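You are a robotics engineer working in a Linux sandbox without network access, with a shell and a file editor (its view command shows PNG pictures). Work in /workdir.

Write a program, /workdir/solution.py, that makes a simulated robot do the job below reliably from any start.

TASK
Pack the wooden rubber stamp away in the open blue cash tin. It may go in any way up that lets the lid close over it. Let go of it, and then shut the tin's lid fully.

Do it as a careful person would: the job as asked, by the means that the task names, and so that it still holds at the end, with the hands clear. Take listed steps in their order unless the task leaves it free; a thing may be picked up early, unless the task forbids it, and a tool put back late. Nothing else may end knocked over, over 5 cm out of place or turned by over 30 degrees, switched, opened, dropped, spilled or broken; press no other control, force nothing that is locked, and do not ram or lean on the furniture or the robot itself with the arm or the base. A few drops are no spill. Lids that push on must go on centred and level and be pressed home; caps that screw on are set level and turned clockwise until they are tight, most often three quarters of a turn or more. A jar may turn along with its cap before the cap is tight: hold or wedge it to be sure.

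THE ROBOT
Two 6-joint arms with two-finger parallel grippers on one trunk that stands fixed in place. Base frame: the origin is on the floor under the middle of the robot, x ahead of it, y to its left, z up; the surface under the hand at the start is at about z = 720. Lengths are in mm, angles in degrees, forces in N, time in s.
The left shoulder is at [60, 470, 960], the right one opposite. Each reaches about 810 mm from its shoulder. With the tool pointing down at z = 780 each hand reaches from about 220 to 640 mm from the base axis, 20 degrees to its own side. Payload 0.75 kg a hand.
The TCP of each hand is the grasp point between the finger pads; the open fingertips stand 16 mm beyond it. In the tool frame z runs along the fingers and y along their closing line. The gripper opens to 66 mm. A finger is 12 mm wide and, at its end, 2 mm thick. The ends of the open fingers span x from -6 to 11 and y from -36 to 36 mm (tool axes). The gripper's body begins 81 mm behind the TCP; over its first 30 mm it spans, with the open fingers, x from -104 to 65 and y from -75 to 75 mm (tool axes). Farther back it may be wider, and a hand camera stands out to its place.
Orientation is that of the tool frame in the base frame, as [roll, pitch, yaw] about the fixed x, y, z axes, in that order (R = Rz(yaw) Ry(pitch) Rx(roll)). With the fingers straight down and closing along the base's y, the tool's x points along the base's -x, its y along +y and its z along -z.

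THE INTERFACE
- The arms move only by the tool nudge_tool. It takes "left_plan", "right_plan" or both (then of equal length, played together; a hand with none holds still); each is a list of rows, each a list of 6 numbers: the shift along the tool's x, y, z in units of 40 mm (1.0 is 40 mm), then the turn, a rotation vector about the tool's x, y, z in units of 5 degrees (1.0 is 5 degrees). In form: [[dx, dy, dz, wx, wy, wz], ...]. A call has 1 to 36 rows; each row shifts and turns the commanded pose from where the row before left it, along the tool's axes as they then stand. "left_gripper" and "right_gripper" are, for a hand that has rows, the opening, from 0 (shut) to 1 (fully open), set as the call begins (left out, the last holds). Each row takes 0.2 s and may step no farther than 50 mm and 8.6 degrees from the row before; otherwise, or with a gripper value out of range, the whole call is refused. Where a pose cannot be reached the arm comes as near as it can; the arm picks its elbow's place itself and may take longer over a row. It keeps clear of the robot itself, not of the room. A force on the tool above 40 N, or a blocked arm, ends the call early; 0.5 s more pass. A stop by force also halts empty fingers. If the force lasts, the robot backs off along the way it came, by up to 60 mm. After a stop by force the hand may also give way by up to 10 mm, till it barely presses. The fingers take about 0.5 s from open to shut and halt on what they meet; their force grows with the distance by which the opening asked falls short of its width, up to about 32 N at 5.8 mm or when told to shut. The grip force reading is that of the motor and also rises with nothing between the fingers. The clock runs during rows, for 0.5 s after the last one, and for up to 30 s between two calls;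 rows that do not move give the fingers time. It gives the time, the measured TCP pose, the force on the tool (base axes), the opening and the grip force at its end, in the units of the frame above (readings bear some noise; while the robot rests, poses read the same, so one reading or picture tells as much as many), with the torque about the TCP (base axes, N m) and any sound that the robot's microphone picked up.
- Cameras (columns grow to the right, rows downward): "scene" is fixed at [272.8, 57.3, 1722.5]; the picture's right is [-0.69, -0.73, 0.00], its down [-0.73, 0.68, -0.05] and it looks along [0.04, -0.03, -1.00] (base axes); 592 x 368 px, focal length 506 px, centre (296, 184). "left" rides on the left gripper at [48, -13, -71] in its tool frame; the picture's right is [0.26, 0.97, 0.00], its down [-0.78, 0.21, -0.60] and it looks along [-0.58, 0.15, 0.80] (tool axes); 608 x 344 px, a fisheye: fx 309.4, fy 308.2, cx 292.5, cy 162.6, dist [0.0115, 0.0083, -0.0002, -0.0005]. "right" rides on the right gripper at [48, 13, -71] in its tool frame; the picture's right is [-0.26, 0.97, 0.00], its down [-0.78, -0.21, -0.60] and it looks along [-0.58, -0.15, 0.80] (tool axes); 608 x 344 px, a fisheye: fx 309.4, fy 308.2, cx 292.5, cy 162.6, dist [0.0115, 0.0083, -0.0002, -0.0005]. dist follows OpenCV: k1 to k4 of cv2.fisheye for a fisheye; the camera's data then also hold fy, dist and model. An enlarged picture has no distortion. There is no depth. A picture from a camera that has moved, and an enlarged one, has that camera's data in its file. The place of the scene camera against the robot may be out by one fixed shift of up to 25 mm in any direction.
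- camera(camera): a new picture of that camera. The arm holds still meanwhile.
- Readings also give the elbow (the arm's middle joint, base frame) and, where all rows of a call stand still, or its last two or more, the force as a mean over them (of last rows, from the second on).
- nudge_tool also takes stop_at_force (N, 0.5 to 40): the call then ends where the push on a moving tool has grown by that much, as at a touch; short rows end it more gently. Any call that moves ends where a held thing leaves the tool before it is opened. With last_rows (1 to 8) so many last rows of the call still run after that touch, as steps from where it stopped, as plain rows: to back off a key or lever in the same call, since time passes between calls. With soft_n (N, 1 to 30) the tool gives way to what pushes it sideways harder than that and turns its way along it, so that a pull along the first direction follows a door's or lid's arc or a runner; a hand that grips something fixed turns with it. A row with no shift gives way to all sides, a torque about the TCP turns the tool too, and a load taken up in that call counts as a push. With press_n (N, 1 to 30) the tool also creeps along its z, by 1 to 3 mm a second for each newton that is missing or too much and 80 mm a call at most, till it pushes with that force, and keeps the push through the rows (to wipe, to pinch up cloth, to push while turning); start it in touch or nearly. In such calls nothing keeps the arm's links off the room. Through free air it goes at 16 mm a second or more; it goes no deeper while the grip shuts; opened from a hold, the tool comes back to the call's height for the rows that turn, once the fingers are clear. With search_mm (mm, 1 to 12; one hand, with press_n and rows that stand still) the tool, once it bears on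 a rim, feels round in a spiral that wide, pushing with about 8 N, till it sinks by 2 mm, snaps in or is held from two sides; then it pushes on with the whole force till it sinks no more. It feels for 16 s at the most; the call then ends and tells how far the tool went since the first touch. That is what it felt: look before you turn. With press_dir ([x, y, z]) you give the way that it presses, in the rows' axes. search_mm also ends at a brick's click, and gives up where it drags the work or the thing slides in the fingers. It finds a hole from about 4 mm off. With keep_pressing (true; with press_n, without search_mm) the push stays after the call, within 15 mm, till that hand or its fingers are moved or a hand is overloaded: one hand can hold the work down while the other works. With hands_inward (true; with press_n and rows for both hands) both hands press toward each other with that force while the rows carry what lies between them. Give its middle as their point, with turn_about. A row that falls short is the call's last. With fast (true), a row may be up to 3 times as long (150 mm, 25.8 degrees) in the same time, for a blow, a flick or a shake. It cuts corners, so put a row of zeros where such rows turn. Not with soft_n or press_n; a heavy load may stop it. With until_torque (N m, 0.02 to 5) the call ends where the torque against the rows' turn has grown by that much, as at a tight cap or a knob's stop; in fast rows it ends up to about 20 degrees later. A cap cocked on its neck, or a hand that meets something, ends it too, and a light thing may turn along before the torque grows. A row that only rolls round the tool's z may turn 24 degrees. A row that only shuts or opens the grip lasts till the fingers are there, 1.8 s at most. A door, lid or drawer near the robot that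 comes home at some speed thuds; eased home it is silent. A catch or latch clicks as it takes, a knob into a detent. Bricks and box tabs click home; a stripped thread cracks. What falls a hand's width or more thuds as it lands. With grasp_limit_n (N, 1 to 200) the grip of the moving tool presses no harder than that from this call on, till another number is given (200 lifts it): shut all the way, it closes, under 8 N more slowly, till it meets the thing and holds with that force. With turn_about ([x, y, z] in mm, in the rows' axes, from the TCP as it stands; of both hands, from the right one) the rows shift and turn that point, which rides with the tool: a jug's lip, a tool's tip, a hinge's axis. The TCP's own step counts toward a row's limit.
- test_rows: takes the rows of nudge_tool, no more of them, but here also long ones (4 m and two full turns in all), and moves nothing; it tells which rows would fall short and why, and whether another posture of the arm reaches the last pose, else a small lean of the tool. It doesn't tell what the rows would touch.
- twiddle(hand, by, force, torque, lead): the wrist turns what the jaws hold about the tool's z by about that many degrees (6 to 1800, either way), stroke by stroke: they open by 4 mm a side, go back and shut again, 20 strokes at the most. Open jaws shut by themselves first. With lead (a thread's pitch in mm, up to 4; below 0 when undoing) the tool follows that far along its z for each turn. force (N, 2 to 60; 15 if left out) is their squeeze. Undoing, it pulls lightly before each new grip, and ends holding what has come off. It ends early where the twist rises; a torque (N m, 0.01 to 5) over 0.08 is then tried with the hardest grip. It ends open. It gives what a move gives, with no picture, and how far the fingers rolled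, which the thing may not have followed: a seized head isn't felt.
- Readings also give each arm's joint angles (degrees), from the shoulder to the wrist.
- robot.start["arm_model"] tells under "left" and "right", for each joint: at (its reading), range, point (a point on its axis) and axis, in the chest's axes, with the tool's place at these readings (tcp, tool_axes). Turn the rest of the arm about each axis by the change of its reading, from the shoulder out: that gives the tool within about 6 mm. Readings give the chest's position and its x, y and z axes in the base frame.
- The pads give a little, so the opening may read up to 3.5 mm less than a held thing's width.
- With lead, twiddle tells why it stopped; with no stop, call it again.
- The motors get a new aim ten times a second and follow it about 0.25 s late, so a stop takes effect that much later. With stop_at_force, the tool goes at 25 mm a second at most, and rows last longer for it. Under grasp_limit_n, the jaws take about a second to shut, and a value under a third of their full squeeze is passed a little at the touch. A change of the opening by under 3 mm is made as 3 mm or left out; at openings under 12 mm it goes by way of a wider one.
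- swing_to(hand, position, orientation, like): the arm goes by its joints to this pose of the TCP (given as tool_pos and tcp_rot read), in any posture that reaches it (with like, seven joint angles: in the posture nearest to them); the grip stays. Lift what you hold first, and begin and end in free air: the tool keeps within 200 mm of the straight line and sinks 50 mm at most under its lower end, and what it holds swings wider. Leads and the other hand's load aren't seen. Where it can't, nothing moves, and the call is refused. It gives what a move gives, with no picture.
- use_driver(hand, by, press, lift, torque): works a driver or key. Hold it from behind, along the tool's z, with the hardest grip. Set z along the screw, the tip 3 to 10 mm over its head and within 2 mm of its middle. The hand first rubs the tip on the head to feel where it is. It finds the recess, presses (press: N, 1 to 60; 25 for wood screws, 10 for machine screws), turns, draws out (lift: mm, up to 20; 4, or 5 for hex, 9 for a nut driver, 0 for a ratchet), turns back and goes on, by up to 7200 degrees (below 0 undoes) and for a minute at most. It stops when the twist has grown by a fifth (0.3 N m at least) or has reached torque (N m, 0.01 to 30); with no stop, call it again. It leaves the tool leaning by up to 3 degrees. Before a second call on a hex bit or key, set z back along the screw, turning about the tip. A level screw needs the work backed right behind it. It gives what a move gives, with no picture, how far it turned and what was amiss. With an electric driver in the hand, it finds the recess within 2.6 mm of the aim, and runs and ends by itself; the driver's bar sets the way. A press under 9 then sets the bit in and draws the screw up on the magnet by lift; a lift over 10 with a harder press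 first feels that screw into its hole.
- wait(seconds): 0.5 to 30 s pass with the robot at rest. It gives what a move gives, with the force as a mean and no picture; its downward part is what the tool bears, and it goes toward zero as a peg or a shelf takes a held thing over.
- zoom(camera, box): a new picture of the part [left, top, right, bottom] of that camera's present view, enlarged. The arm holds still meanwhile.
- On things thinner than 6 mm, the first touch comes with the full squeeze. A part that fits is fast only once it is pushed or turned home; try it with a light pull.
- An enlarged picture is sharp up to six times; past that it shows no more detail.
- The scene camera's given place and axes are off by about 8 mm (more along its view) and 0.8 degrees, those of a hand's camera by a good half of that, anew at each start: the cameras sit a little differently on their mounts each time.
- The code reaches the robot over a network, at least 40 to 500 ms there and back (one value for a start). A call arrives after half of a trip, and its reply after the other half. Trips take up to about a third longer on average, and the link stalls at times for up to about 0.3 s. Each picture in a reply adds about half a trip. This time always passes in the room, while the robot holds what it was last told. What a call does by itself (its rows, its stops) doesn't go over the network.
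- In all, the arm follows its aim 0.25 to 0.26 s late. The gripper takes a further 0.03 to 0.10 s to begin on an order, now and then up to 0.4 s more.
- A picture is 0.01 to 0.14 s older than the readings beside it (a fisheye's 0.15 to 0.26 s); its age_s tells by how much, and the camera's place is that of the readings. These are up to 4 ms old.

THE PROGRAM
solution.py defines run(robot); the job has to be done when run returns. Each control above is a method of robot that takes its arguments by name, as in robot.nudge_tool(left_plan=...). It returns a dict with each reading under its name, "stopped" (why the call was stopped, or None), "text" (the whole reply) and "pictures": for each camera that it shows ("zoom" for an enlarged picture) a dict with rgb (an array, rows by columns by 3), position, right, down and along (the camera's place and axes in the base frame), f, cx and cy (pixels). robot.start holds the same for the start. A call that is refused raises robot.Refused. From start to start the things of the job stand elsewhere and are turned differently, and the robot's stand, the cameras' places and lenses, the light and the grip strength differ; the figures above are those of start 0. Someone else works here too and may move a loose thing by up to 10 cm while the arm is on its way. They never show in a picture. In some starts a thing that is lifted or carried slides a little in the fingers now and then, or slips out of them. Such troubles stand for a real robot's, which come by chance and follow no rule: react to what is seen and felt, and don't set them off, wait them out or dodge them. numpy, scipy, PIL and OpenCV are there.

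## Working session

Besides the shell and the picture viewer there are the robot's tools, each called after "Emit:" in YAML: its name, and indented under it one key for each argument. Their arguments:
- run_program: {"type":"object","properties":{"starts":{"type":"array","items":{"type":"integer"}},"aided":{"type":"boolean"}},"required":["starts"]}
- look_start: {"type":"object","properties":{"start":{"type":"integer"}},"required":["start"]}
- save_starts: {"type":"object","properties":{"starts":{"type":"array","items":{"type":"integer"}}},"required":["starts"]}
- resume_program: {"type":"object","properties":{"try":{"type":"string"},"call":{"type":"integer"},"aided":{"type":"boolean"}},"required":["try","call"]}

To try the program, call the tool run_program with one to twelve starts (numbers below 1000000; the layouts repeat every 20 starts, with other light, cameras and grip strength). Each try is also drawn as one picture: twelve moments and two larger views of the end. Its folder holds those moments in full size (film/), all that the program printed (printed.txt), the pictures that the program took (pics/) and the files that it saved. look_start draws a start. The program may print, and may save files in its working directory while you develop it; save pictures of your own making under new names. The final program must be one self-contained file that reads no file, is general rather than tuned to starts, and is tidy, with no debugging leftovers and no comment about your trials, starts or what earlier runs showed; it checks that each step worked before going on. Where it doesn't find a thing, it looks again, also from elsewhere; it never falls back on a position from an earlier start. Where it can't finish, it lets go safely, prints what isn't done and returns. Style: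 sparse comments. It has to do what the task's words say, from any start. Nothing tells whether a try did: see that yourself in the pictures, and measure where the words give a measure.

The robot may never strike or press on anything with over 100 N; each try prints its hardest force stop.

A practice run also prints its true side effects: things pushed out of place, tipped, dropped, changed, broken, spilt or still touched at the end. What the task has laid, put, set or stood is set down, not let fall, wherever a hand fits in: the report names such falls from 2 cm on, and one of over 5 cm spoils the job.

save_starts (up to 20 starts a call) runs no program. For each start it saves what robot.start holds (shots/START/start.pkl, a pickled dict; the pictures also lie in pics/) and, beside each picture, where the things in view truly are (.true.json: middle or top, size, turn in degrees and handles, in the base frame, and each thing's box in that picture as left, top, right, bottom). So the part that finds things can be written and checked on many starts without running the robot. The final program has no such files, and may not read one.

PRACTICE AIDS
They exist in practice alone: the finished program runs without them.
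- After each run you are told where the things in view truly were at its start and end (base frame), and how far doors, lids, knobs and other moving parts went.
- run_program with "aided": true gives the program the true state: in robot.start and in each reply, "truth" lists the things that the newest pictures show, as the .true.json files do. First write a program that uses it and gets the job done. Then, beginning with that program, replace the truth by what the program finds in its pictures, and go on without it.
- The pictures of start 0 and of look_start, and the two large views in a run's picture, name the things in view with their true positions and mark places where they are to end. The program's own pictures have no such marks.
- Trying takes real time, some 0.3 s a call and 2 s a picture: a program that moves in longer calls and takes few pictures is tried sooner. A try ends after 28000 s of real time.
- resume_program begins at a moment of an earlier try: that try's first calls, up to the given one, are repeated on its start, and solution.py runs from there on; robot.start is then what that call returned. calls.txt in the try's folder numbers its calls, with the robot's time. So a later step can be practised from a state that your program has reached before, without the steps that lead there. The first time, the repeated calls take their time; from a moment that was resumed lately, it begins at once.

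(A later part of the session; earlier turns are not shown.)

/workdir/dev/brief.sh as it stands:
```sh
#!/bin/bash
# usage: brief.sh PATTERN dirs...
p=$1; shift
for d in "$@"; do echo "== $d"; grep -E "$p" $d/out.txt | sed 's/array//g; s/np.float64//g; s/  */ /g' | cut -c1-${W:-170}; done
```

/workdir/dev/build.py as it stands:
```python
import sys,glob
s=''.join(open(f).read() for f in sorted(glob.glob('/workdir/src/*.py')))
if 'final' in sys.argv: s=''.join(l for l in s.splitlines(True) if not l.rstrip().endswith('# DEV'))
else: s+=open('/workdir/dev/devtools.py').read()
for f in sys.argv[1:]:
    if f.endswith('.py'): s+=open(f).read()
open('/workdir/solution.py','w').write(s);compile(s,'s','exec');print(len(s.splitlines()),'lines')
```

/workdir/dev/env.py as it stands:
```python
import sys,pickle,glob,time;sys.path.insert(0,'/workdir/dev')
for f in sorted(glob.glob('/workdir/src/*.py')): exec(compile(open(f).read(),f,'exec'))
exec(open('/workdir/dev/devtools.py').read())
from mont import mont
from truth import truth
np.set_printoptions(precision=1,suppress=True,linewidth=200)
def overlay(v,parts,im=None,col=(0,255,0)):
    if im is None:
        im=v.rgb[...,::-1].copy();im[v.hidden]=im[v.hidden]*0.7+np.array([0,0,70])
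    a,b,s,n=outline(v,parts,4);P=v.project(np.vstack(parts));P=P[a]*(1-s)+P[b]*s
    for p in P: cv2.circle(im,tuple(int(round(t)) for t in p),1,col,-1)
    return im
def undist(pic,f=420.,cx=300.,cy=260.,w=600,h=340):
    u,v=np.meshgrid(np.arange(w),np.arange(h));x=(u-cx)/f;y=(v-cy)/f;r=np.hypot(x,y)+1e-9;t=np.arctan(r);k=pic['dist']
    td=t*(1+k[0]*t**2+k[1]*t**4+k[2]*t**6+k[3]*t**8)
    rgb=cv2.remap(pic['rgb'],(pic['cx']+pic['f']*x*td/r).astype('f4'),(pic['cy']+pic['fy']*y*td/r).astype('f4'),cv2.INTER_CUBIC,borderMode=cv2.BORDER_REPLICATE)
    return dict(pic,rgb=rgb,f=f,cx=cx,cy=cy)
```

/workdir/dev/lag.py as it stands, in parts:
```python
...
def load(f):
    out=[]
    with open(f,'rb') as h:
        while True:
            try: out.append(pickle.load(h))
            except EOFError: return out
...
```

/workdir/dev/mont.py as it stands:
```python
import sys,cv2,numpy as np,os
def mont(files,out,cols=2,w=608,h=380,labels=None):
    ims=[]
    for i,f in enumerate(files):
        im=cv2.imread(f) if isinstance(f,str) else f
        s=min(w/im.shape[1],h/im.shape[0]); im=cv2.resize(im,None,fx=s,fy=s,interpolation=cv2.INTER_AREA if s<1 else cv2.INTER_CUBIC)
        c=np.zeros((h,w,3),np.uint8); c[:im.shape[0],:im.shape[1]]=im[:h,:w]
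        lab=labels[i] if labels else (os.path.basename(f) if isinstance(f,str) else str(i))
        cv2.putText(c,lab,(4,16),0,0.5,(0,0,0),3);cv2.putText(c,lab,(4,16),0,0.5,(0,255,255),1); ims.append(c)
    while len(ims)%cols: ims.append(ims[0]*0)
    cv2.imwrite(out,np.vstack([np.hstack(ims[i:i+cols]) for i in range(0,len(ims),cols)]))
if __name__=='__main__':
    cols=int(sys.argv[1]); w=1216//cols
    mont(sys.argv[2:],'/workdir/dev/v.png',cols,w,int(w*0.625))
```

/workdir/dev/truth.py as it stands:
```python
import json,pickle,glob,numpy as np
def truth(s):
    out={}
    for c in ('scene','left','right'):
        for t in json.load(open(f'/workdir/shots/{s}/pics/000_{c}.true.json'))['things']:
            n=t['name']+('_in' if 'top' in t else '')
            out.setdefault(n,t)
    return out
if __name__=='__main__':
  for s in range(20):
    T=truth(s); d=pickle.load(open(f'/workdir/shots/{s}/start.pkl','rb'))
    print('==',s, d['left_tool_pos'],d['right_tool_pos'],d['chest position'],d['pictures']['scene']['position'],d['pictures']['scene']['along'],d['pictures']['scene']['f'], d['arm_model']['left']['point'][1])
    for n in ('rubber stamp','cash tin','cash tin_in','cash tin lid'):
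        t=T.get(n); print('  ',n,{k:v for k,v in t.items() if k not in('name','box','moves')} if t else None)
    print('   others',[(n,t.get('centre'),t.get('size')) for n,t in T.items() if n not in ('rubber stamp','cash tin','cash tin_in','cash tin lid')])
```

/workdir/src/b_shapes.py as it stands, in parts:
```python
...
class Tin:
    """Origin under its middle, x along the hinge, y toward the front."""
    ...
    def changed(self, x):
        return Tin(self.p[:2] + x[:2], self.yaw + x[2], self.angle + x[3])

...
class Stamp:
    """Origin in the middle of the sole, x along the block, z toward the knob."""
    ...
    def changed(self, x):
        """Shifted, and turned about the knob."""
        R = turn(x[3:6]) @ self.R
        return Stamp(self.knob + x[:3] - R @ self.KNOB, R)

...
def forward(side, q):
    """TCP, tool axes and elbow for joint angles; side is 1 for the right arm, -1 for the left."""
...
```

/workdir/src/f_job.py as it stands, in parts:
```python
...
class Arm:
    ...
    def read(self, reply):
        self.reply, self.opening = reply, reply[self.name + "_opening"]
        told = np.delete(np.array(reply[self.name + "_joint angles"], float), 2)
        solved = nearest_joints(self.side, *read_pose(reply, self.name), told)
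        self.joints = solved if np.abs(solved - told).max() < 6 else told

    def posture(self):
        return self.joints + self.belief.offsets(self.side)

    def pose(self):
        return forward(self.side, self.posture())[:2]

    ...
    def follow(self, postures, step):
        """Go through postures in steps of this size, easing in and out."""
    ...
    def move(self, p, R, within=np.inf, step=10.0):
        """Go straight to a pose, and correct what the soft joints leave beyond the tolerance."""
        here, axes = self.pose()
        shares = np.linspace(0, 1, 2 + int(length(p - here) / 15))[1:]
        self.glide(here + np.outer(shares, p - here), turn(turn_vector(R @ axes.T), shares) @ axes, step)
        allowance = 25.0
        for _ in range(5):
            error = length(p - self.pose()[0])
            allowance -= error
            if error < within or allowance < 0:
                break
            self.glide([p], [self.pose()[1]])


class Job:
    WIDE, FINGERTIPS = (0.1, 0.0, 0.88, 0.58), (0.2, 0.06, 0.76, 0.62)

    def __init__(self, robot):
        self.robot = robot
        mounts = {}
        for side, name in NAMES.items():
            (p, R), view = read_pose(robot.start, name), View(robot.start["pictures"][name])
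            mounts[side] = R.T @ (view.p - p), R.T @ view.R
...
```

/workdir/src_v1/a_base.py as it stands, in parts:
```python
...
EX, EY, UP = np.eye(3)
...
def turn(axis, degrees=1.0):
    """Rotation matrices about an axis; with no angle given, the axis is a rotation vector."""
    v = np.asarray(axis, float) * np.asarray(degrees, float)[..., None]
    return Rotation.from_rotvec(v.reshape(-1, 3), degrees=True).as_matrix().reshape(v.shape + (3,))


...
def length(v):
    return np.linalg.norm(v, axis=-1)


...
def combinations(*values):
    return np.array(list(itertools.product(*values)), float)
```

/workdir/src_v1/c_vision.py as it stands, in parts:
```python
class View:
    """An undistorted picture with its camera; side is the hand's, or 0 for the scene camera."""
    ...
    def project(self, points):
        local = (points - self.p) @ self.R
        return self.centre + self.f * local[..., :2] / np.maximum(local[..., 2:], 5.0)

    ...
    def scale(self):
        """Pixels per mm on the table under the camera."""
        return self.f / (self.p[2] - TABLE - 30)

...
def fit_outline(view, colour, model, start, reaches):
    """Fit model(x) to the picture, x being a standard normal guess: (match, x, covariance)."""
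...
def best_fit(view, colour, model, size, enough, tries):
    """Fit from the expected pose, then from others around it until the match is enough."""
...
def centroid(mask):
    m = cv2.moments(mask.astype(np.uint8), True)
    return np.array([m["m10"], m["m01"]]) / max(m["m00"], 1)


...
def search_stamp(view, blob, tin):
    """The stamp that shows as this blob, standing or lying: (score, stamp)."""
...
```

```bash
cd /workdir && W=130 dev/brief.sh "PLAN|RELEASE|LID|TRUTH|EXTRA|refit|wanted|SETBACK| err" runs/012_start5
```

```text
== runs/012_start5
 err [-0.6 -1.5 0.4] [-1.4 -0.5 0.3 0.9 -0.3 -1.3]
 err [-0.3 1.4 0.1] [-1.2 -0.7 0.4 0.7 -0.5 -1.3]
 err [-0.8 -0. -2. ] [-0. 0.1 0.1 0.4 0.1 -0.2]
 err [-0. -0.8 -2.8] [ 0. 0.3 -0.2 0.1 0.6 -0.2]
 err [-0.8 0.2 -0.3] [-1. -0.5 0.3 1. -0.4 -1.1]
 err [-0.1 1.8 -4.2] [-0.1 0.2 0.4 -0.1 0. -0.1]
 err [ 0.3 -0.4 1.8] [-0.2 -0.3 -0. 0.4 -0.4 -0.2]
 err [ 0.3 -0.3 1. ] [-0.8 -0.4 0.1 0.8 -0.5 -0.9]
TRUTH tin [588.0, 151.0, 724.0] -177.0 105.0 stamp [513.0, -163.0, 759.0] 104.0 0 [720.0, 798.0]
PLAN stopping ((1.679454555011451), 1) [34.3 42. 81.4 -2.2 41.7 7.1]
 err [-2.3 -0.7 -0.2] [ 0.1 -0.2 0.4 0.1 0.1 -0.1]
refit 0.87 [ 2.6 0.5 1.1 0.3 -1.7 -0.1]
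 err [-0.6 1.4 0.2] [ 0.1 0.1 -0.3 0.2 0.4 -0.2]
refit 0.85 [ 0.2 0.4 0.2 0.1 -0.1 0. ]
 err [-0.9 -0.4 0.3] [-0. -0.1 0.1 0.2 0.2 -0.3]
 err [-1.6 -1.3 -0.8] [-0.1 -0.3 0.6 0.3 -0.3 -0.1]
refit 0.83 [ 1.4 0.6 -0.2 -0.4 0.4 -0.5]
RELEASE 1.6 [ 50.9 55.1 54.9 -13.6 63.4 66.9]
 err [-1.3 -0.9 -2.1] [ 0.1 0.1 0.3 -0.2 0.1 0.2]
refit 0.81 [-0. 0.1 0.6 3. -0.5 1.4]
 err [-0.6 0.2 -1.8] [ 0.1 0.5 -0.7 0. 0.6 -0.1]
 err [-0.3 0.2 -2.2] [ 0. 0.6 -0.8 0.1 0.7 -0.3]
 err [-1.3 -1.6 -0.7] [ 0. -0.2 0.4 -0.1 0.1 0.1]
 err [-0.9 -1.6 -0.8] [-0. -0.2 0.5 -0. -0.1 0.1]
TRUTH tin [588.0, 151.0, 724.0] -177.0 105.0 stamp [455.0, -39.0, 761.0] 66.0 3 [720.0, 801.0]
 err [-0.6 -0.4 2.3] [-0.1 -0.5 0.4 0.3 -0.1 -0.2]
 err [-0.9 -1.7 0.8] [-1.5 -0.7 0.3 0.9 -0.3 -1.3]
TRUTH tin [588.0, 151.0, 724.0] -177.0 105.0 stamp [455.0, -38.0, 759.0] 66.0 0 [720.0, 798.0]
PLAN packing ((1.0539360077001452), -1) [ 60.9 53.6 77.9 83.5 -30.2 -61.4]
 err [ 0.8 2.7 -2.1] [-0.1 0.1 0.3 -0.1 -0.2 0.1]
refit 1.0 [ 1.9 -6.4 -2.3 1. 0.9 -0.8]
 err [ 0.7 1.7 -3.5] [-0. 0.4 -0.2 0.8 -0.3 -0.6]
 err [ 0.1 1.7 -4.3] [-0.2 0.2 0.2 -0.2 0.4 -0.2]
 err [ 0.5 1.6 -1.6] [-0.1 0.1 -0.2 1.4 -0.1 -1.4]
refit 0.87 [ 0.4 -0. -0.8 -0.1 -0.2 0.2]
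 err [ 0. 0.7 -3.7] [-0.1 0.4 -0.1 0.2 0.2 -0. ]
 err [-0.1 1.5 -4.2] [-0.1 0.4 -0.3 1.5 0. -1.7]
 err [0.6 1. 0.5] [-0.1 -0.2 0.3 -0.4 0.1 0.4]
 err [ 1.3 -0.5 -0.4] [-0.1 0.3 -0.6 1. -0.1 -1.2]
refit 0.88 [ 0.4 -0. 1.5 -0.4 0.2 -0.5]
RELEASE 1.3 [ 39.1 55.6 65.4 -27.9 46.4 -107.2]
 err [-1.4 1.1 -3.6] [-0.1 0.4 -0.1 0.3 0.4 -0.5]
refit 0.75 [ 0.6 -0.2 -0.4 0.2 0.3 0.3]
 err [ 1.4 0.6 -1.4] [-0.2 0.5 -0.8 0.3 0.5 -0.3]
 err [-1.6 0.8 -5.2] [ 0. 0.4 0.2 -0.1 -0.2 0.2]
 err [-0.9 -1.4 -1.8] [ 0. 0.3 -0.5 0.7 0.3 -0.9]
 err [ 0. -0.8 -1.5] [ 0. 0.3 -0.3 0.2 -0. -0.1]
TRUTH tin [588.0, 151.0, 724.0] -177.0 105.0 stamp [579.0, 162.0, 745.0] -73.0 82 [724.0, 767.0]
 err [-0.8 -0.5 -0.2] [ 0. 0.3 -0.7 0.4 0.9 -0.3]
 err [-0.3 0.1 1.2] [-0.7 -0.3 -0.1 0.7 -0.1 -0.7]
TRUTH tin [588.0, 151.0, 724.0] -177.0 105.0 stamp [579.0, 162.0, 740.0] -73.0 89 [723.0, 756.0]
LID -1 (125, 140, 0) [90. 0. 0.] [90. 30. 0.] 1
 err [-0.4 -0.1 2.4] [ 0. -0.5 0.2 -0. -0.1 0. ]
 err [ 0.6 -0.5 -0.3] [-0.1 -0. -0.1 -0.2 -0.3 0. ]
 err [-0.9 -0.9 -0.1] [ 0.1 -0.5 0.2 0.1 -0.9 -0.2]
 err [-2.3 -0.5 -3.2] [ 0.1 0.1 0.2 0.1 -0.4 -0.2]
TRUTH tin [588.0, 151.0, 724.0] -177.0 21.5 stamp [579.0, 162.0, 740.0] -73.0 89 [723.0, 756.0]
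 err [-2.6 0.6 -4.8] [ 0. 0.1 0.3 0.4 -0.6 -0.2]
 err [-1.6 -1.4 -1.2] [ 0.2 0.1 -0.2 0.7 0. -0.5]
 err [-0.8 -2.3 -2.1] [ 0.1 0.3 -0.2 -0.3 -0.3 0.1]
 err [-0.9 -1.9 -2.3] [ 0.2 0.4 -0.3 0. -0.1 -0. ]
 err [-1. -1.5 -0.2] [ 0.2 0. -0.1 0.1 -0.1 0. ]
wanted angle 7.775855791061172
TRUTH tin [589.0, 150.0, 724.0] -177.0 7.3 stamp [580.0, 161.0, 740.0] -72.0 89 [723.0, 756.0]
 mv left 185.5 [464.2 94.4 829.6] F [10.7, -11.8, -9.4] q [ 57. 39. 99. -95. 49. -128.] op 66.1 ('EXTRA', {'heard': 'thud'})
 err [ 0.9 -1.8 4.2] [-0.1 -0.5 -0.3 0.5 -0.4 -0.8]
 err [ 0.7 -0.2 2.2] [-0.1 -0.3 -0. 0.1 -0.1 0.3]
TRUTH tin [589.0, 150.0, 724.0] -177.0 -0.0 stamp [580.0, 161.0, 740.0] -72.0 89 [723.0, 756.0]
 err [-0.7 0.4 0.6] [-0.9 -0.4 0.1 0.7 -0.2 -1. ]
TRUTH tin [589.0, 150.0, 724.0] -177.0 -0.0 stamp [580.0, 161.0, 740.0] -72.0 89 [723.0, 756.0]
```

```bash
cd /workdir && python3 - <<'E'
s=open('src/f_job.py').read()
a=s.index('        allowance = 25.0');b=s.index('class Job:')
s=s[:a]+'''        allowance = 25.0
        for _ in range(5):
            q, here = self.posture(), self.pose()[0]
            allowance -= length(p - here)
            if length(p - here) < within or allowance < 0:
                break
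            slopes = forward(self.side, q + np.eye(6)[:3])[0] - here
            self.follow([q + np.r_[np.linalg.solve(slopes.T, p - here), 0, 0, 0]], step)


'''+s[b:]
open('src/f_job.py','w').write(s)
E
python3 dev/build.py
```

```text
1484 lines
```

Emit:
run_program:
  starts: [24,6,27,8,9,10,11,12]
  aided: true

```text
start 24: the program ran to its end; ended at 357 s after 173 calls; force stops 0; side effects: none; picture: runs/013_start24/film.png
truly, at the start (base frame, mm): rubber stamp middle [323.0, -177.0, 759.0], turned -5.0 degrees; cash tin top [524.0, 87.0, 724.0], turned 30.0 degrees; cash tin lid middle [589.0, -26.0, 854.0], turned to 105.0 degrees (shut 0.0, open 105.0); dial middle [590.0, -165.0, 768.0], turned to 0.0 degrees (shut 0.0, open 355.0); ink pad middle [510.0, -290.0, 728.0], turned -90.0 degrees; kitchen timer middle [590.0, -165.0, 737.0], turned -90.0 degrees; cash tin middle [524.0, 87.0, 746.0], turned 30.0 degrees; bench scale tare button middle [464.0, 325.0, 739.0], slid to -0.0 (shut 0.0, open 2.0)
truly, at the end (base frame, mm): rubber stamp middle [513.0, 79.0, 740.0], turned -47.0 degrees; cash tin top [524.0, 89.0, 724.0], turned 29.0 degrees; cash tin lid middle [523.0, 92.0, 796.0], turned to -0.0 degrees (shut 0.0, open 105.0); bench scale tare button middle [464.0, 325.0, 739.0], slid to -0.0 (shut 0.0, open 2.0)
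truly, parts that move: cash tin lid turns from 0 (shut) to 105 (open) degrees: 105 at the start, -0 to 105 on the way, -0 at the end; dial turns from 0 (shut) to 355 (open) degrees: 0 at the start, 0 to 0 on the way, 0 at the end; bench scale tare button slides from 0 (shut) to 2 (open) mm: -0 at the start, -0 to -0 on the way, -0 at the end; thermostat dial turns from 0 (shut) to 180 (open) degrees: 0 at the start, 0 to 0 on the way, 0 at the end; plant mister trigger turns from 0 (shut) to 20 (open) degrees: -0 at the start, -0 to -0 on the way, -0 at the end; desk fan speed dial turns from 0 (shut) to 120 (open) degrees: 0 at the start, 0 to 0 on the way, 0 at the end; printer power key slides from 0 (shut) to 4 (open) mm: -0 at the start, -0 to -0 on the way, -0 at the end; printer print key slides from 0 (shut) to 4 (open) mm: -0 at the start, -0 to -0 on the way, -0 at the end
setback: the stamp was not found
setback: the stamp was not found
setback: the stamp was not found

start 6: the program ran to its end; ended at 147 s after 81 calls; force stops 0; side effects: none; picture: runs/013_start6/film.png
truly, at the start (base frame, mm): rubber stamp middle [262.0, -58.0, 759.0], turned 0.0 degrees; cash tin top [409.0, 177.0, 724.0], turned 176.0 degrees; cash tin lid middle [417.0, 307.0, 854.0], turned to 105.0 degrees (shut 0.0, open 105.0); bench scale tare button middle [464.0, 375.0, 739.0], slid to -0.0 (shut 0.0, open 2.0); cash tin middle [409.0, 177.0, 746.0], turned 176.0 degrees; plant mister trigger middle [652.0, 630.0, 900.0], turned to -0.0 degrees (shut 0.0, open 20.0); dial middle [590.0, -115.0, 768.0], turned to 0.0 degrees (shut 0.0, open 355.0); bench scale middle [550.0, 430.0, 729.0], turned -90.0 degrees; ink pad middle [510.0, -240.0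, 728.0], turned -90.0 degrees; kitchen timer middle [590.0, -115.0, 737.0], turned -90.0 degrees
truly, at the end (base frame, mm): rubber stamp middle [360.0, 199.0, 740.0], turned -5.0 degrees; cash tin top [408.0, 178.0, 724.0], turned 176.0 degrees; cash tin lid middle [408.0, 175.0, 796.0], turned to -0.0 degrees (shut 0.0, open 105.0); bench scale tare button middle [464.0, 375.0, 739.0], slid to -0.0 (shut 0.0, open 2.0)
truly, parts that move: cash tin lid turns from 0 (shut) to 105 (open) degrees: 105 at the start, -0 to 105 on the way, -0 at the end; bench scale tare button slides from 0 (shut) to 2 (open) mm: -0 at the start, -0 to -0 on the way, -0 at the end; plant mister trigger turns from 0 (shut) to 20 (open) degrees: -0 at the start, -0 to -0 on the way, -0 at the end; dial turns from 0 (shut) to 355 (open) degrees: 0 at the start, 0 to 0 on the way, 0 at the end; thermostat dial turns from 0 (shut) to 180 (open) degrees: 0 at the start, 0 to 0 on the way, 0 at the end

start 27: the program ran to its end; ended at 172 s after 94 calls; force stops 0; side effects: none; picture: runs/013_start27/film.png
truly, at the start (base frame, mm): rubber stamp middle [377.0, -159.0, 759.0], turned -111.0 degrees; cash tin top [421.0, 187.0, 724.0], turned -175.0 degrees; cash tin lid middle [409.0, 317.0, 854.0], turned to 105.0 degrees (shut 0.0, open 105.0); cash tin middle [421.0, 187.0, 746.0], turned -175.0 degrees; dial middle [590.0, -115.0, 768.0], turned to 0.0 degrees (shut 0.0, open 355.0); ink pad middle [510.0, -240.0, 728.0], turned -90.0 degrees; kitchen timer middle [590.0, -115.0, 737.0], turned -90.0 degrees
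truly, at the end (base frame, mm): rubber stamp middle [384.0, 185.0, 740.0], turned -132.0 degrees; cash tin top [421.0, 187.0, 724.0], turned -175.0 degrees; cash tin lid middle [409.0, 317.0, 854.0], turned to 105.0 degrees (shut 0.0, open 105.0); sown seed pan middle [510.0, 630.0, 740.0], turned -87.0 degrees; plant mister middle [660.0, 600.0, 832.0], turned -75.0 degrees; bench scale middle [550.0, 430.0, 729.0], turned -90.0 degrees; bench scale tare button middle [464.0, 375.0, 739.0], slid to -0.0 (shut 0.0, open 2.0); dead leaf middle [443.0, 968.0, 724.0], turned 69.0 degrees; plant pot middle [720.0, 900.0, 754.0], turned -92.0 degrees; dead leaf middle [443.0, 1031.0, 724.0], turned -2.0 degrees; hopper gate handle middle [891.0, 750.0, 859.0], slid to -0.0 (shut 0.0, open 40.0); thermostat dial middle [757.0, 342.0, 743.0], turned to 0.0 degrees (shut 0.0, open 180.0)
truly, parts that move: cash tin lid turns from 0 (shut) to 105 (open) degrees: 105 at the start, 105 to 105 on the way, 105 at the end; dial turns from 0 (shut) to 355 (open) degrees: 0 at the start, 0 to 0 on the way, 0 at the end; thermostat dial turns from 0 (shut) to 180 (open) degrees: 0 at the start, 0 to 0 on the way, 0 at the end; desk fan speed dial turns from 0 (shut) to 120 (open) degrees: 0 at the start, 0 to 0 on the way, 0 at the end; hopper gate handle slides from 0 (shut) to 40 (open) mm: -0 at the start, -0 to -0 on the way, -0 at the end; bench scale tare button slides from 0 (shut) to 2 (open) mm: -0 at the start, -0 to -0 on the way, -0 at the end; plant mister trigger turns from 0 (shut) to 20 (open) degrees: -0 at the start, -0 to -0 on the way, -0 at the end
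setback: the stamp is not where it was
setback: the stamp is not where it was
setback: the stamp is not where it was
setback: the stamp is not where it was
setback: the stamp is not where it was

start 8: the program ran to its end; ended at 145 s after 76 calls; force stops 0; side effects: none; picture: runs/013_start8/film.png
truly, at the start (base frame, mm): rubber stamp middle [306.0, -205.0, 759.0], turned -119.0 degrees; cash tin top [539.0, -53.0, 724.0], turned -5.0 degrees; cash tin lid middle [527.0, -183.0, 854.0], turned to 105.0 degrees (shut 0.0, open 105.0); cash tin middle [539.0, -53.0, 746.0], turned -5.0 degrees; dial middle [590.0, -215.0, 768.0], turned to 0.0 degrees (shut 0.0, open 355.0); bench scale tare button middle [464.0, 275.0, 739.0], slid to -0.0 (shut 0.0, open 2.0); ink pad middle [510.0, -340.0, 728.0], turned -90.0 degrees
truly, at the end (base frame, mm): rubber stamp middle [541.0, -32.0, 740.0], turned 84.0 degrees; cash tin top [541.0, -52.0, 724.0], turned -6.0 degrees; cash tin lid middle [541.0, -49.0, 796.0], turned to -0.0 degrees (shut 0.0, open 105.0)
truly, parts that move: cash tin lid turns from 0 (shut) to 105 (open) degrees: 105 at the start, -0 to 105 on the way, -0 at the end; dial turns from 0 (shut) to 355 (open) degrees: 0 at the start, 0 to 0 on the way, 0 at the end; bench scale tare button slides from 0 (shut) to 2 (open) mm: -0 at the start, -0 to -0 on the way, -0 at the end; desk fan vanes turns from 0 (shut) to 180 (open) degrees: 0 at the start, 0 to 0 on the way, 0 at the end; desk fan speed dial turns from 0 (shut) to 120 (open) degrees: 0 at the start, 0 to 0 on the way, 0 at the end; thermostat dial turns from 0 (shut) to 180 (open) degrees: 0 at the start, 0 to 0 on the way, 0 at the end; printer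 print key slides from 0 (shut) to 4 (open) mm: -0 at the start, -0 to -0 on the way, -0 at the end; printer power key slides from 0 (shut) to 4 (open) mm: -0 at the start, -0 to -0 on the way, -0 at the end

start 9: the program ran to its end; ended at 194 s after 101 calls; force stops 0; side effects: none; picture: runs/013_start9/film.png
truly, at the start (base frame, mm): rubber stamp middle [519.0, -157.0, 759.0], turned -67.0 degrees; cash tin top [551.0, 89.0, 724.0], turned 150.0 degrees; cash tin lid middle [615.0, 202.0, 854.0], turned to 105.0 degrees (shut 0.0, open 105.0); cash tin middle [551.0, 89.0, 746.0], turned 150.0 degrees; bench scale tare button middle [514.0, 325.0, 739.0], slid to -0.0 (shut 0.0, open 2.0); dial middle [640.0, -165.0, 768.0], turned to 0.0 degrees (shut 0.0, open 355.0); ink pad middle [560.0, -290.0, 728.0], turned -90.0 degrees; kitchen timer middle [640.0, -165.0, 737.0], turned -90.0 degrees
truly, at the end (base frame, mm): rubber stamp middle [547.0, 96.0, 740.0], turned 74.0 degrees; cash tin top [551.0, 89.0, 724.0], turned 150.0 degrees; cash tin lid middle [549.0, 86.0, 796.0], turned to -0.0 degrees (shut 0.0, open 105.0)
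truly, parts that move: cash tin lid turns from 0 (shut) to 105 (open) degrees: 105 at the start, -0 to 105 on the way, -0 at the end; bench scale tare button slides from 0 (shut) to 2 (open) mm: -0 at the start, -0 to -0 on the way, -0 at the end; dial turns from 0 (shut) to 355 (open) degrees: 0 at the start, 0 to 0 on the way, 0 at the end; desk fan vanes turns from 0 (shut) to 180 (open) degrees: 0 at the start, 0 to 0 on the way, 0 at the end; thermostat dial turns from 0 (shut) to 180 (open) degrees: 0 at the start, 0 to 0 on the way, 0 at the end; desk fan speed dial turns from 0 (shut) to 120 (open) degrees: 0 at the start, 0 to 0 on the way, 0 at the end; plant mister trigger turns from 0 (shut) to 20 (open) degrees: -0 at the start, -0 to -0 on the way, -0 at the end; propagator vent slides from 0 (shut) to 45 (open) mm: 0 at the start, 0 to 0 on the way, 0 at the end

start 10: the program ran to its end; ended at 130 s after 76 calls; force stops 0; side effects: none; picture: runs/013_start10/film.png
truly, at the start (base frame, mm): rubber stamp middle [363.0, -125.0, 759.0], turned 19.0 degrees; cash tin top [441.0, 181.0, 724.0], turned -130.0 degrees; cash tin lid middle [341.0, 265.0, 854.0], turned to 105.0 degrees (shut 0.0, open 105.0); bench scale tare button middle [464.0, 375.0, 739.0], slid to -0.0 (shut 0.0, open 2.0); cash tin middle [441.0, 181.0, 746.0], turned -130.0 degrees; dial middle [590.0, -115.0, 768.0], turned to 0.0 degrees (shut 0.0, open 355.0); bench scale middle [550.0, 430.0, 729.0], turned -90.0 degrees; ink pad middle [510.0, -240.0, 728.0], turned -90.0 degrees; kitchen timer middle [590.0, -115.0, 737.0], turned -90.0 degrees
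truly, at the end (base frame, mm): rubber stamp middle [448.0, 222.0, 740.0], turned -25.0 degrees; cash tin top [442.0, 182.0, 724.0], turned -130.0 degrees; cash tin lid middle [444.0, 180.0, 796.0], turned to -0.0 degrees (shut 0.0, open 105.0); bench scale tare button middle [464.0, 375.0, 739.0], slid to -0.0 (shut 0.0, open 2.0)
truly, parts that move: cash tin lid turns from 0 (shut) to 105 (open) degrees: 105 at the start, -0 to 105 on the way, -0 at the end; bench scale tare button slides from 0 (shut) to 2 (open) mm: -0 at the start, -0 to -0 on the way, -0 at the end; dial turns from 0 (shut) to 355 (open) degrees: 0 at the start, 0 to 0 on the way, 0 at the end; desk fan vanes turns from 0 (shut) to 180 (open) degrees: 0 at the start, 0 to 0 on the way, 0 at the end; desk fan speed dial turns from 0 (shut) to 120 (open) degrees: 0 at the start, 0 to 0 on the way, 0 at the end; thermostat dial turns from 0 (shut) to 180 (open) degrees: 0 at the start, 0 to 0 on the way, 0 at the end

start 11: the program ran to its end; ended at 136 s after 75 calls; force stops 0; side effects: none; picture: runs/013_start11/film.png
truly, at the start (base frame, mm): rubber stamp middle [329.0, -156.0, 759.0], turned -73.0 degrees; cash tin top [492.0, 74.0, 724.0], turned 151.0 degrees; cash tin lid middle [555.0, 188.0, 854.0], turned to 105.0 degrees (shut 0.0, open 105.0); cash tin middle [492.0, 74.0, 746.0], turned 151.0 degrees
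truly, at the end (base frame, mm): rubber stamp middle [444.0, 88.0, 740.0], turned 138.0 degrees; cash tin lid middle [492.0, 70.0, 796.0], turned to -0.0 degrees (shut 0.0, open 105.0)
truly, parts that move: cash tin lid turns from 0 (shut) to 105 (open) degrees: 105 at the start, -0 to 105 on the way, -0 at the end; dial turns from 0 (shut) to 355 (open) degrees: 0 at the start, 0 to 0 on the way, 0 at the end; bench scale tare button slides from 0 (shut) to 2 (open) mm: -0 at the start, -0 to -0 on the way, -0 at the end; thermostat dial turns from 0 (shut) to 180 (open) degrees: 0 at the start, 0 to 0 on the way, 0 at the end; plant mister trigger turns from 0 (shut) to 20 (open) degrees: -0 at the start, -0 to -0 on the way, -0 at the end

start 12: the program ran to its end; ended at 322 s after 164 calls; force stops 0; side effects: none; picture: runs/013_start12/film.png
truly, at the start (base frame, mm): rubber stamp middle [317.0, -214.0, 759.0], turned 62.0 degrees; cash tin top [549.0, -69.0, 724.0], turned 45.0 degrees; cash tin lid middle [641.0, -161.0, 854.0], turned to 105.0 degrees (shut 0.0, open 105.0); bench scale tare button middle [464.0, 125.0, 739.0], slid to -0.0 (shut 0.0, open 2.0); cash tin middle [549.0, -69.0, 746.0], turned 45.0 degrees; bench scale middle [550.0, 180.0, 729.0], turned -90.0 degrees; dial middle [590.0, -365.0, 768.0], turned to 0.0 degrees (shut 0.0, open 355.0)
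truly, at the end (base frame, mm): rubber stamp middle [579.0, -42.0, 740.0], turned 119.0 degrees; cash tin top [549.0, -68.0, 724.0], turned 45.0 degrees; cash tin lid middle [547.0, -66.0, 796.0], turned to -0.0 degrees (shut 0.0, open 105.0); cash tin middle [549.0, -68.0, 746.0], turned 45.0 degrees; bench scale tare button middle [464.0, 125.0, 739.0], slid to -0.0 (shut 0.0, open 2.0); dial middle [590.0, -365.0, 768.0], turned to 0.0 degrees (shut 0.0, open 355.0); kitchen timer middle [590.0, -365.0, 737.0], turned -90.0 degrees; bench scale middle [550.0, 180.0, 729.0], turned -90.0 degrees; ink pad middle [510.0, -490.0, 728.0], turned -90.0 degrees; thermostat dial middle [757.0, 92.0, 743.0], turned to 0.0 degrees (shut 0.0, open 180.0)
truly, parts that move: cash tin lid turns from 0 (shut) to 105 (open) degrees: 105 at the start, -0 to 105 on the way, -0 at the end; bench scale tare button slides from 0 (shut) to 2 (open) mm: -0 at the start, -0 to -0 on the way, -0 at the end; dial turns from 0 (shut) to 355 (open) degrees: 0 at the start, 0 to 0 on the way, 0 at the end; thermostat dial turns from 0 (shut) to 180 (open) degrees: 0 at the start, 0 to 0 on the way, 0 at the end; desk fan vanes turns from 0 (shut) to 180 (open) degrees: 0 at the start, 0 to 0 on the way, 0 at the end; printer power key slides from 0 (shut) to 4 (open) mm: -0 at the start, -0 to -0 on the way, -0 at the end; propagator vent slides from 0 (shut) to 45 (open) mm: 0 at the start, 0 to 0 on the way, 0 at the end; printer print key slides from 0 (shut) to 4 (open) mm: -0 at the start, -0 to -0 on the way, -0 at the end
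setback: the stamp was not found
setback: the stamp was not found
setback: the stamp was not found
setback: the stamp was not found
```

```bash
cd /workdir && W=130 dev/brief.sh "PLAN|refit|SETBACK|stamp\?" runs/013_start{24,27,12} | awk '!seen[$0]++' | head -70; python3 dev/mont.py 4 $(ls runs/013_start24/d*stamp.jpg | sed -n 1,4p) $(ls runs/013_start27/d*{stamp,refit}.jpg | sed -n 1,4p) $(ls runs/013_start12/d*stamp.jpg | sed -n 1,4p)
```

```text
== runs/013_start24
stamp? [ 323.2 -182.1 750. ] 0.76
PLAN packing ((3.6888549843457517), -1) [ 63.9 61.1 67.1 -47.2 -19.3 39.1]
refit 0.89 [-7.2 -0.4 -4.4 2.9 0.9 -0.9]
refit 0.84 [ 1.8 0.7 0.9 -0.2 -0. -0.1]
refit 0.82 [-0.2 0.6 0.5 1.5 0.3 -1.7]
refit 0.64 [ 0.4 0.8 3.3 -3.9 2.3 0. ]
stamp? [509. 72.1 750. ] 0.5
stamp? [706.7 600.3 750. ] 0.5
stamp? [509.1 70.5 750. ] 0.5
stamp? [522.2 552.5 750. ] 0.5
stamp? [1075.2 107.7 750. ] 0.5
stamp? [484.5 49.1 750. ] 0.5
stamp? [512. 592.9 750. ] 0.5
stamp? [505.8 68.5 750. ] 0.5
SETBACK the stamp was not found
stamp? [509.3 72.6 750. ] 0.5
stamp? [706.6 599.9 750. ] 0.5
stamp? [506.4 72.3 750. ] 0.5
stamp? [523.3 552.6 750. ] 0.5
stamp? [1071.3 107.5 750. ] 0.5
stamp? [500. 64.2 750. ] 0.5
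stamp? [512.8 593.3 750. ] 0.5
stamp? [504.5 70.9 750. ] 0.5
stamp? [509.1 72.3 750. ] 0.5
stamp? [706.4 600.1 750. ] 0.5
stamp? [507.8 70.2 750. ] 0.5
stamp? [521. 552.8 750. ] 0.5
stamp? [1072.5 108.1 750. ] 0.5
stamp? [485. 49. 750.] 0.5
stamp? [512.1 592.9 750. ] 0.5
stamp? [504.4 70.9 750. ] 0.5
stamp? [508.9 72.2 750. ] 0.5
stamp? [706.4 599.6 750. ] 0.5
stamp? [511.4 71.3 750. ] 0.5
stamp? [521. 551.8 750. ] 0.5
stamp? [1073.8 109.1 750. ] 0.5
stamp? [511.6 593.3 750. ] 0.5
stamp? [505.3 67.9 750. ] 0.52
== runs/013_start27
stamp? [ 385.2 -160.9 750. ] 0.72
PLAN packing ((4.747737131127116), -1) [ 67.3 62.7 64.1 -126.6 19.4 135.3]
refit 0.88 [-6.3 1.6 -6.6 1.3 1.5 -1.2]
refit 0.86 [ 1.6 -0.3 0.5 0. 0. 0.4]
refit 0.88 [ 1.4 -0.9 0.6 1.5 1.2 1.9]
refit 0.77 [ 0.3 0. 2.2 -1.2 -1.2 -0.1]
stamp? [393.1 175. 750. ] 0.5
stamp? [501.3 581.2 750. ] 0.61
PLAN packing ((5.848659481701117), -1) [ -21.3 42.6 88.9 -0. 48.5 -108.4]
refit 0.31 [ 3.5 -14.3 5.3 -0.5 0.2 -0.1]
SETBACK the stamp is not where it was
stamp? [392.8 175.3 750. ] 0.5
stamp? [502.1 581.7 750. ] 0.62
PLAN packing ((5.860343510985175), -1) [ -21.4 42.6 88.9 -0. 48.5 -108.5]
refit 0.32 [ 4.2 -13.8 6.1 -0.6 0.1 -0.3]
stamp? [393.1 175.2 750. ] 0.5
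stamp? [501.7 582. 750. ] 0.65
PLAN packing ((0.8993827363409003), -1) [ -33.2 53. 73.4 41.7 85.8 -135.7]
refit 0.23 [-0. 6.7 -1.1 0.2 0.4 -0.6]
stamp? [391.5 175.8 750. ] 0.52
stamp? [500.8 582.6 750. ] 0.62
PLAN packing ((5.852824577881119), -1) [-22.1 42.8 88.4 -0. 48.8 70.9]
refit 0.15 [ 2.8 -0.7 -1. 0.1 0. -0.6]
stamp? [391.4 175.8 750. ] 0.5
stamp? [501.5 582.5 750. ] 0.66
PLAN packing ((5.852035680065282), -1) [ -21.5 42.6 88.8 -0. 48.6 -108.7]
refit 0.3 [ 5.8 -10. 10.1 -1.1 0.5 -2.7]
== runs/013_start12
stamp? [ 322.1 -214.3 750. ] 0.76
PLAN packing ((0.8919581127903409), 1) [24.2 42.3 98.7 38.8 77.8 31. ]
```

View /workdir/dev/v.png

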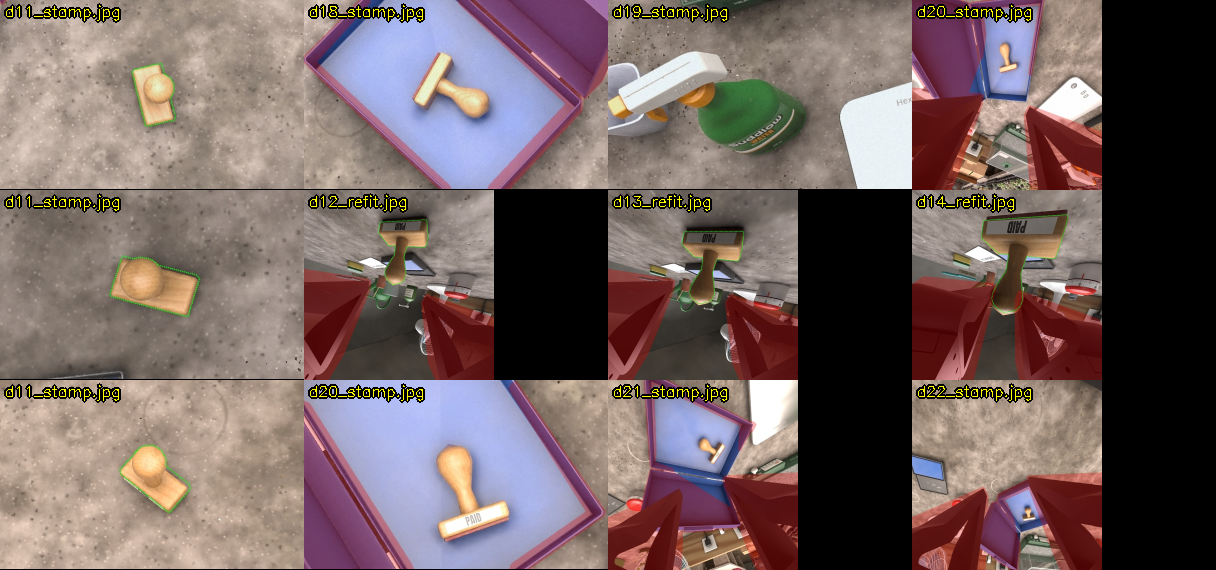

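```bash
cd /workdir && cat >> dev/env.py <<'E'
def loadv(f):
    d=pickle.load(open(f,'rb'));R=d['R']
    v=View(dict(rgb=cv2.imdecode(d['jpg'],1),position=d['p'],right=R[:,0],down=R[:,1],along=R[:,2],f=d['f'],cx=d['centre'][0],cy=d['centre'][1]),d['side'])
    v.hidden=np.unpackbits(d['hidden'])[:v.hidden.size].reshape(v.shape)>0
    if 'tin' in d: d['tin']=Tin(*d['tin'])
    if 'stamp' in d: d['stamp']=Stamp(*d['stamp'])
    return v,d
def gray(a,lo=0,hi=1): return cv2.cvtColor((np.clip((a-lo)/(hi-lo),0,1)*255).astype('u1'),cv2.COLOR_GRAY2BGR)
def crop(im,c,r):
    im=cv2.copyMakeBorder(im,r,r,r,r,cv2.BORDER_CONSTANT);x,y=np.clip(np.round(c).astype(int),0,None);return im[y:y+2*r,x:x+2*r]
E
ls runs/013_start{24,27,12}/v0*; cat > dev/t1.py <<'E'
exec(open('dev/env.py').read())
ims=[]
for f in ['24/v06','27/v06','27/v07','12/v07','24/v08']:
    v,d=loadv(glob.glob(f'runs/013_start{f}*')[0]);c=centroid(d['blob']);r=int(60*v.scale())
    ims+=[crop(i,c,r) for i in (v.rgb[...,::-1],gray(v.wood),gray(v.warmth,-1,1),gray(v.yellow,-.6,.6),gray(d['blob']*1.))]
mont(ims,'dev/v.png',5,220,220)
E
python3 dev/t1.py
```

```text
runs/013_start12/v01_search.pkl
runs/013_start12/v02_refit.pkl
runs/013_start12/v03_refit.pkl
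runs/013_start12/v04_refit.pkl
runs/013_start12/v05_refit.pkl
runs/013_start12/v06_search.pkl
runs/013_start12/v07_search.pkl
runs/013_start12/v08_search.pkl
runs/013_start12/v09_search.pkl
runs/013_start24/v01_search.pkl
runs/013_start24/v02_refit.pkl
runs/013_start24/v03_refit.pkl
runs/013_start24/v04_refit.pkl
runs/013_start24/v05_refit.pkl
runs/013_start24/v06_search.pkl
runs/013_start24/v07_search.pkl
runs/013_start24/v08_search.pkl
runs/013_start24/v09_search.pkl
runs/013_start27/v01_search.pkl
runs/013_start27/v02_refit.pkl
runs/013_start27/v03_refit.pkl
runs/013_start27/v04_refit.pkl
runs/013_start27/v05_refit.pkl
runs/013_start27/v06_search.pkl
runs/013_start27/v07_search.pkl
runs/013_start27/v08_refit.pkl
runs/013_start27/v09_search.pkl
```

View /workdir/dev/v.png

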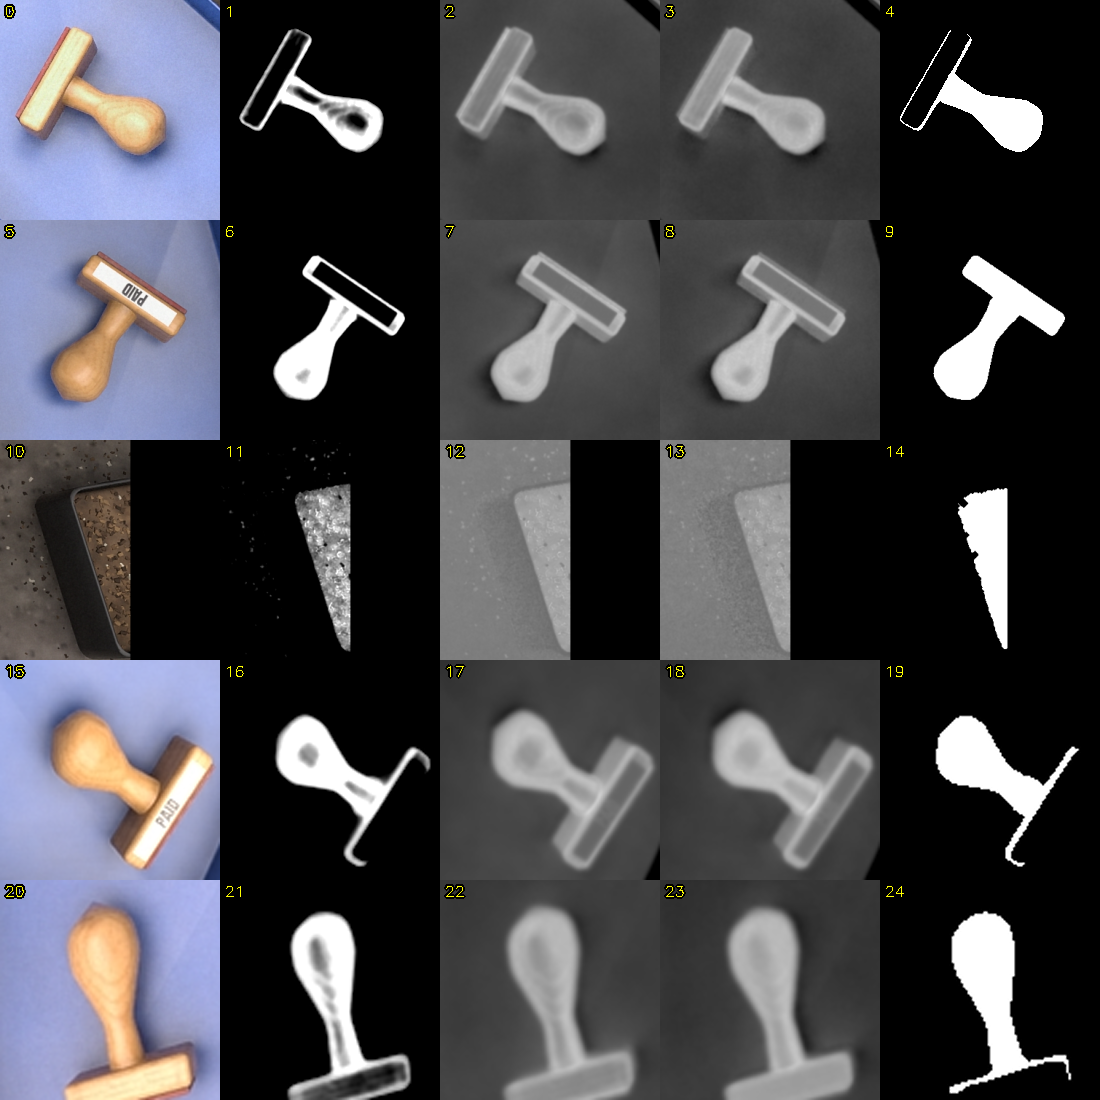

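```bash
cd /workdir && cat > dev/t2.py <<'E'
exec(open('dev/env.py').read())
AR=turn(UP,np.arange(0,360,15))[:,:,0]
Z=[17,30,39,53,61,67,73]
def parts(st,s):
    hl,hw,z0,z1,sl,sw,sz,c=s[:8];r=s[8:15];zt=s[15]
    rings=[a*AR+z*UP for a,z in zip(list(r)+[0.5],Z+[zt])]
    cube=combinations(*[(-1,1)]*3)
    block=[cube*([hl-c,hw-c,(z1-z0)/2-c]+c*e)+(z0+z1)/2*UP for e in np.eye(3)]
    sole=[combinations((-sl,sl),(-sw,sw),(sz,6))]
    return [st.p+np.vstack(p)@st.R.T for p in (block,sole,rings[:2],rings[1:3],rings[2:])]
S=np.array([31,16,4,17.4,29,14,0,1.5,8.5,6.8,7.5,13,15.6,15,10.5,78])
SH=np.array([.05,.05,1,1,1,1,.05,.5]+[1]*7+[.05])
acc={0:[],1:[]};ims=[]
for f in sorted(glob.glob('runs/01[23]_start*/v0[1-9]*')):
    v,d=loadv(f)
    if 'stamp' in d:
        st=d['stamp'];m,x,_=best_fit(v,v.wood,lambda x:st.changed(d['spread']@x).parts(),6,.75,4);st=st.changed(d['spread']@x)
        if m<.7: continue
    else:
        m,st=search_stamp(v,d['blob'],d['tin'])
        if m<.4 or v.side or st.p[1]>400: continue
    col=np.clip(v.warmth,-.7,.6)/.25
    sp=np.array([3,3,10,3,3,3])
    mod=lambda x:parts(st.changed(x[:6]*sp),S+x[6:]*SH)
    q,x,cov=fit_outline(v,col,mod,np.zeros(22),(10,8,6,5,4,4))
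    acc['stamp' in d].append(S+x[6:]*SH)
    if len(acc[0]+acc[1])%5==0:
        c=v.project(st.middle);ims.append(crop(overlay(v,mod(x)),c,int(52*v.f/length(st.middle-v.p))+25))
for k,a in acc.items(): print(k,len(a),np.median(a,0),np.std(a,0))
mont(ims[:12],'dev/v.png',4,300,300)
E
python3 dev/t2.py
```

```text
0 17 [31.  16.   4.1 17.1 29.  14.   0.   1.6  8.5  6.8  7.5 13.  15.6 15.1 10.5 78. ] [0.  0.  0.2 0.4 0.2 0.2 0.  0.2 0.2 0.3 0.1 0.3 0.1 0.1 0.2 0. ]
1 31 [31.  16.   4.  16.6 29.  13.6  0.   1.8  8.6  6.9  8.  13.9 15.6 15.  10.7 78. ] [0.  0.  0.4 0.5 0.2 0.6 0.  0.2 0.1 0.2 0.4 0.5 0.2 0.2 0.3 0. ]
```

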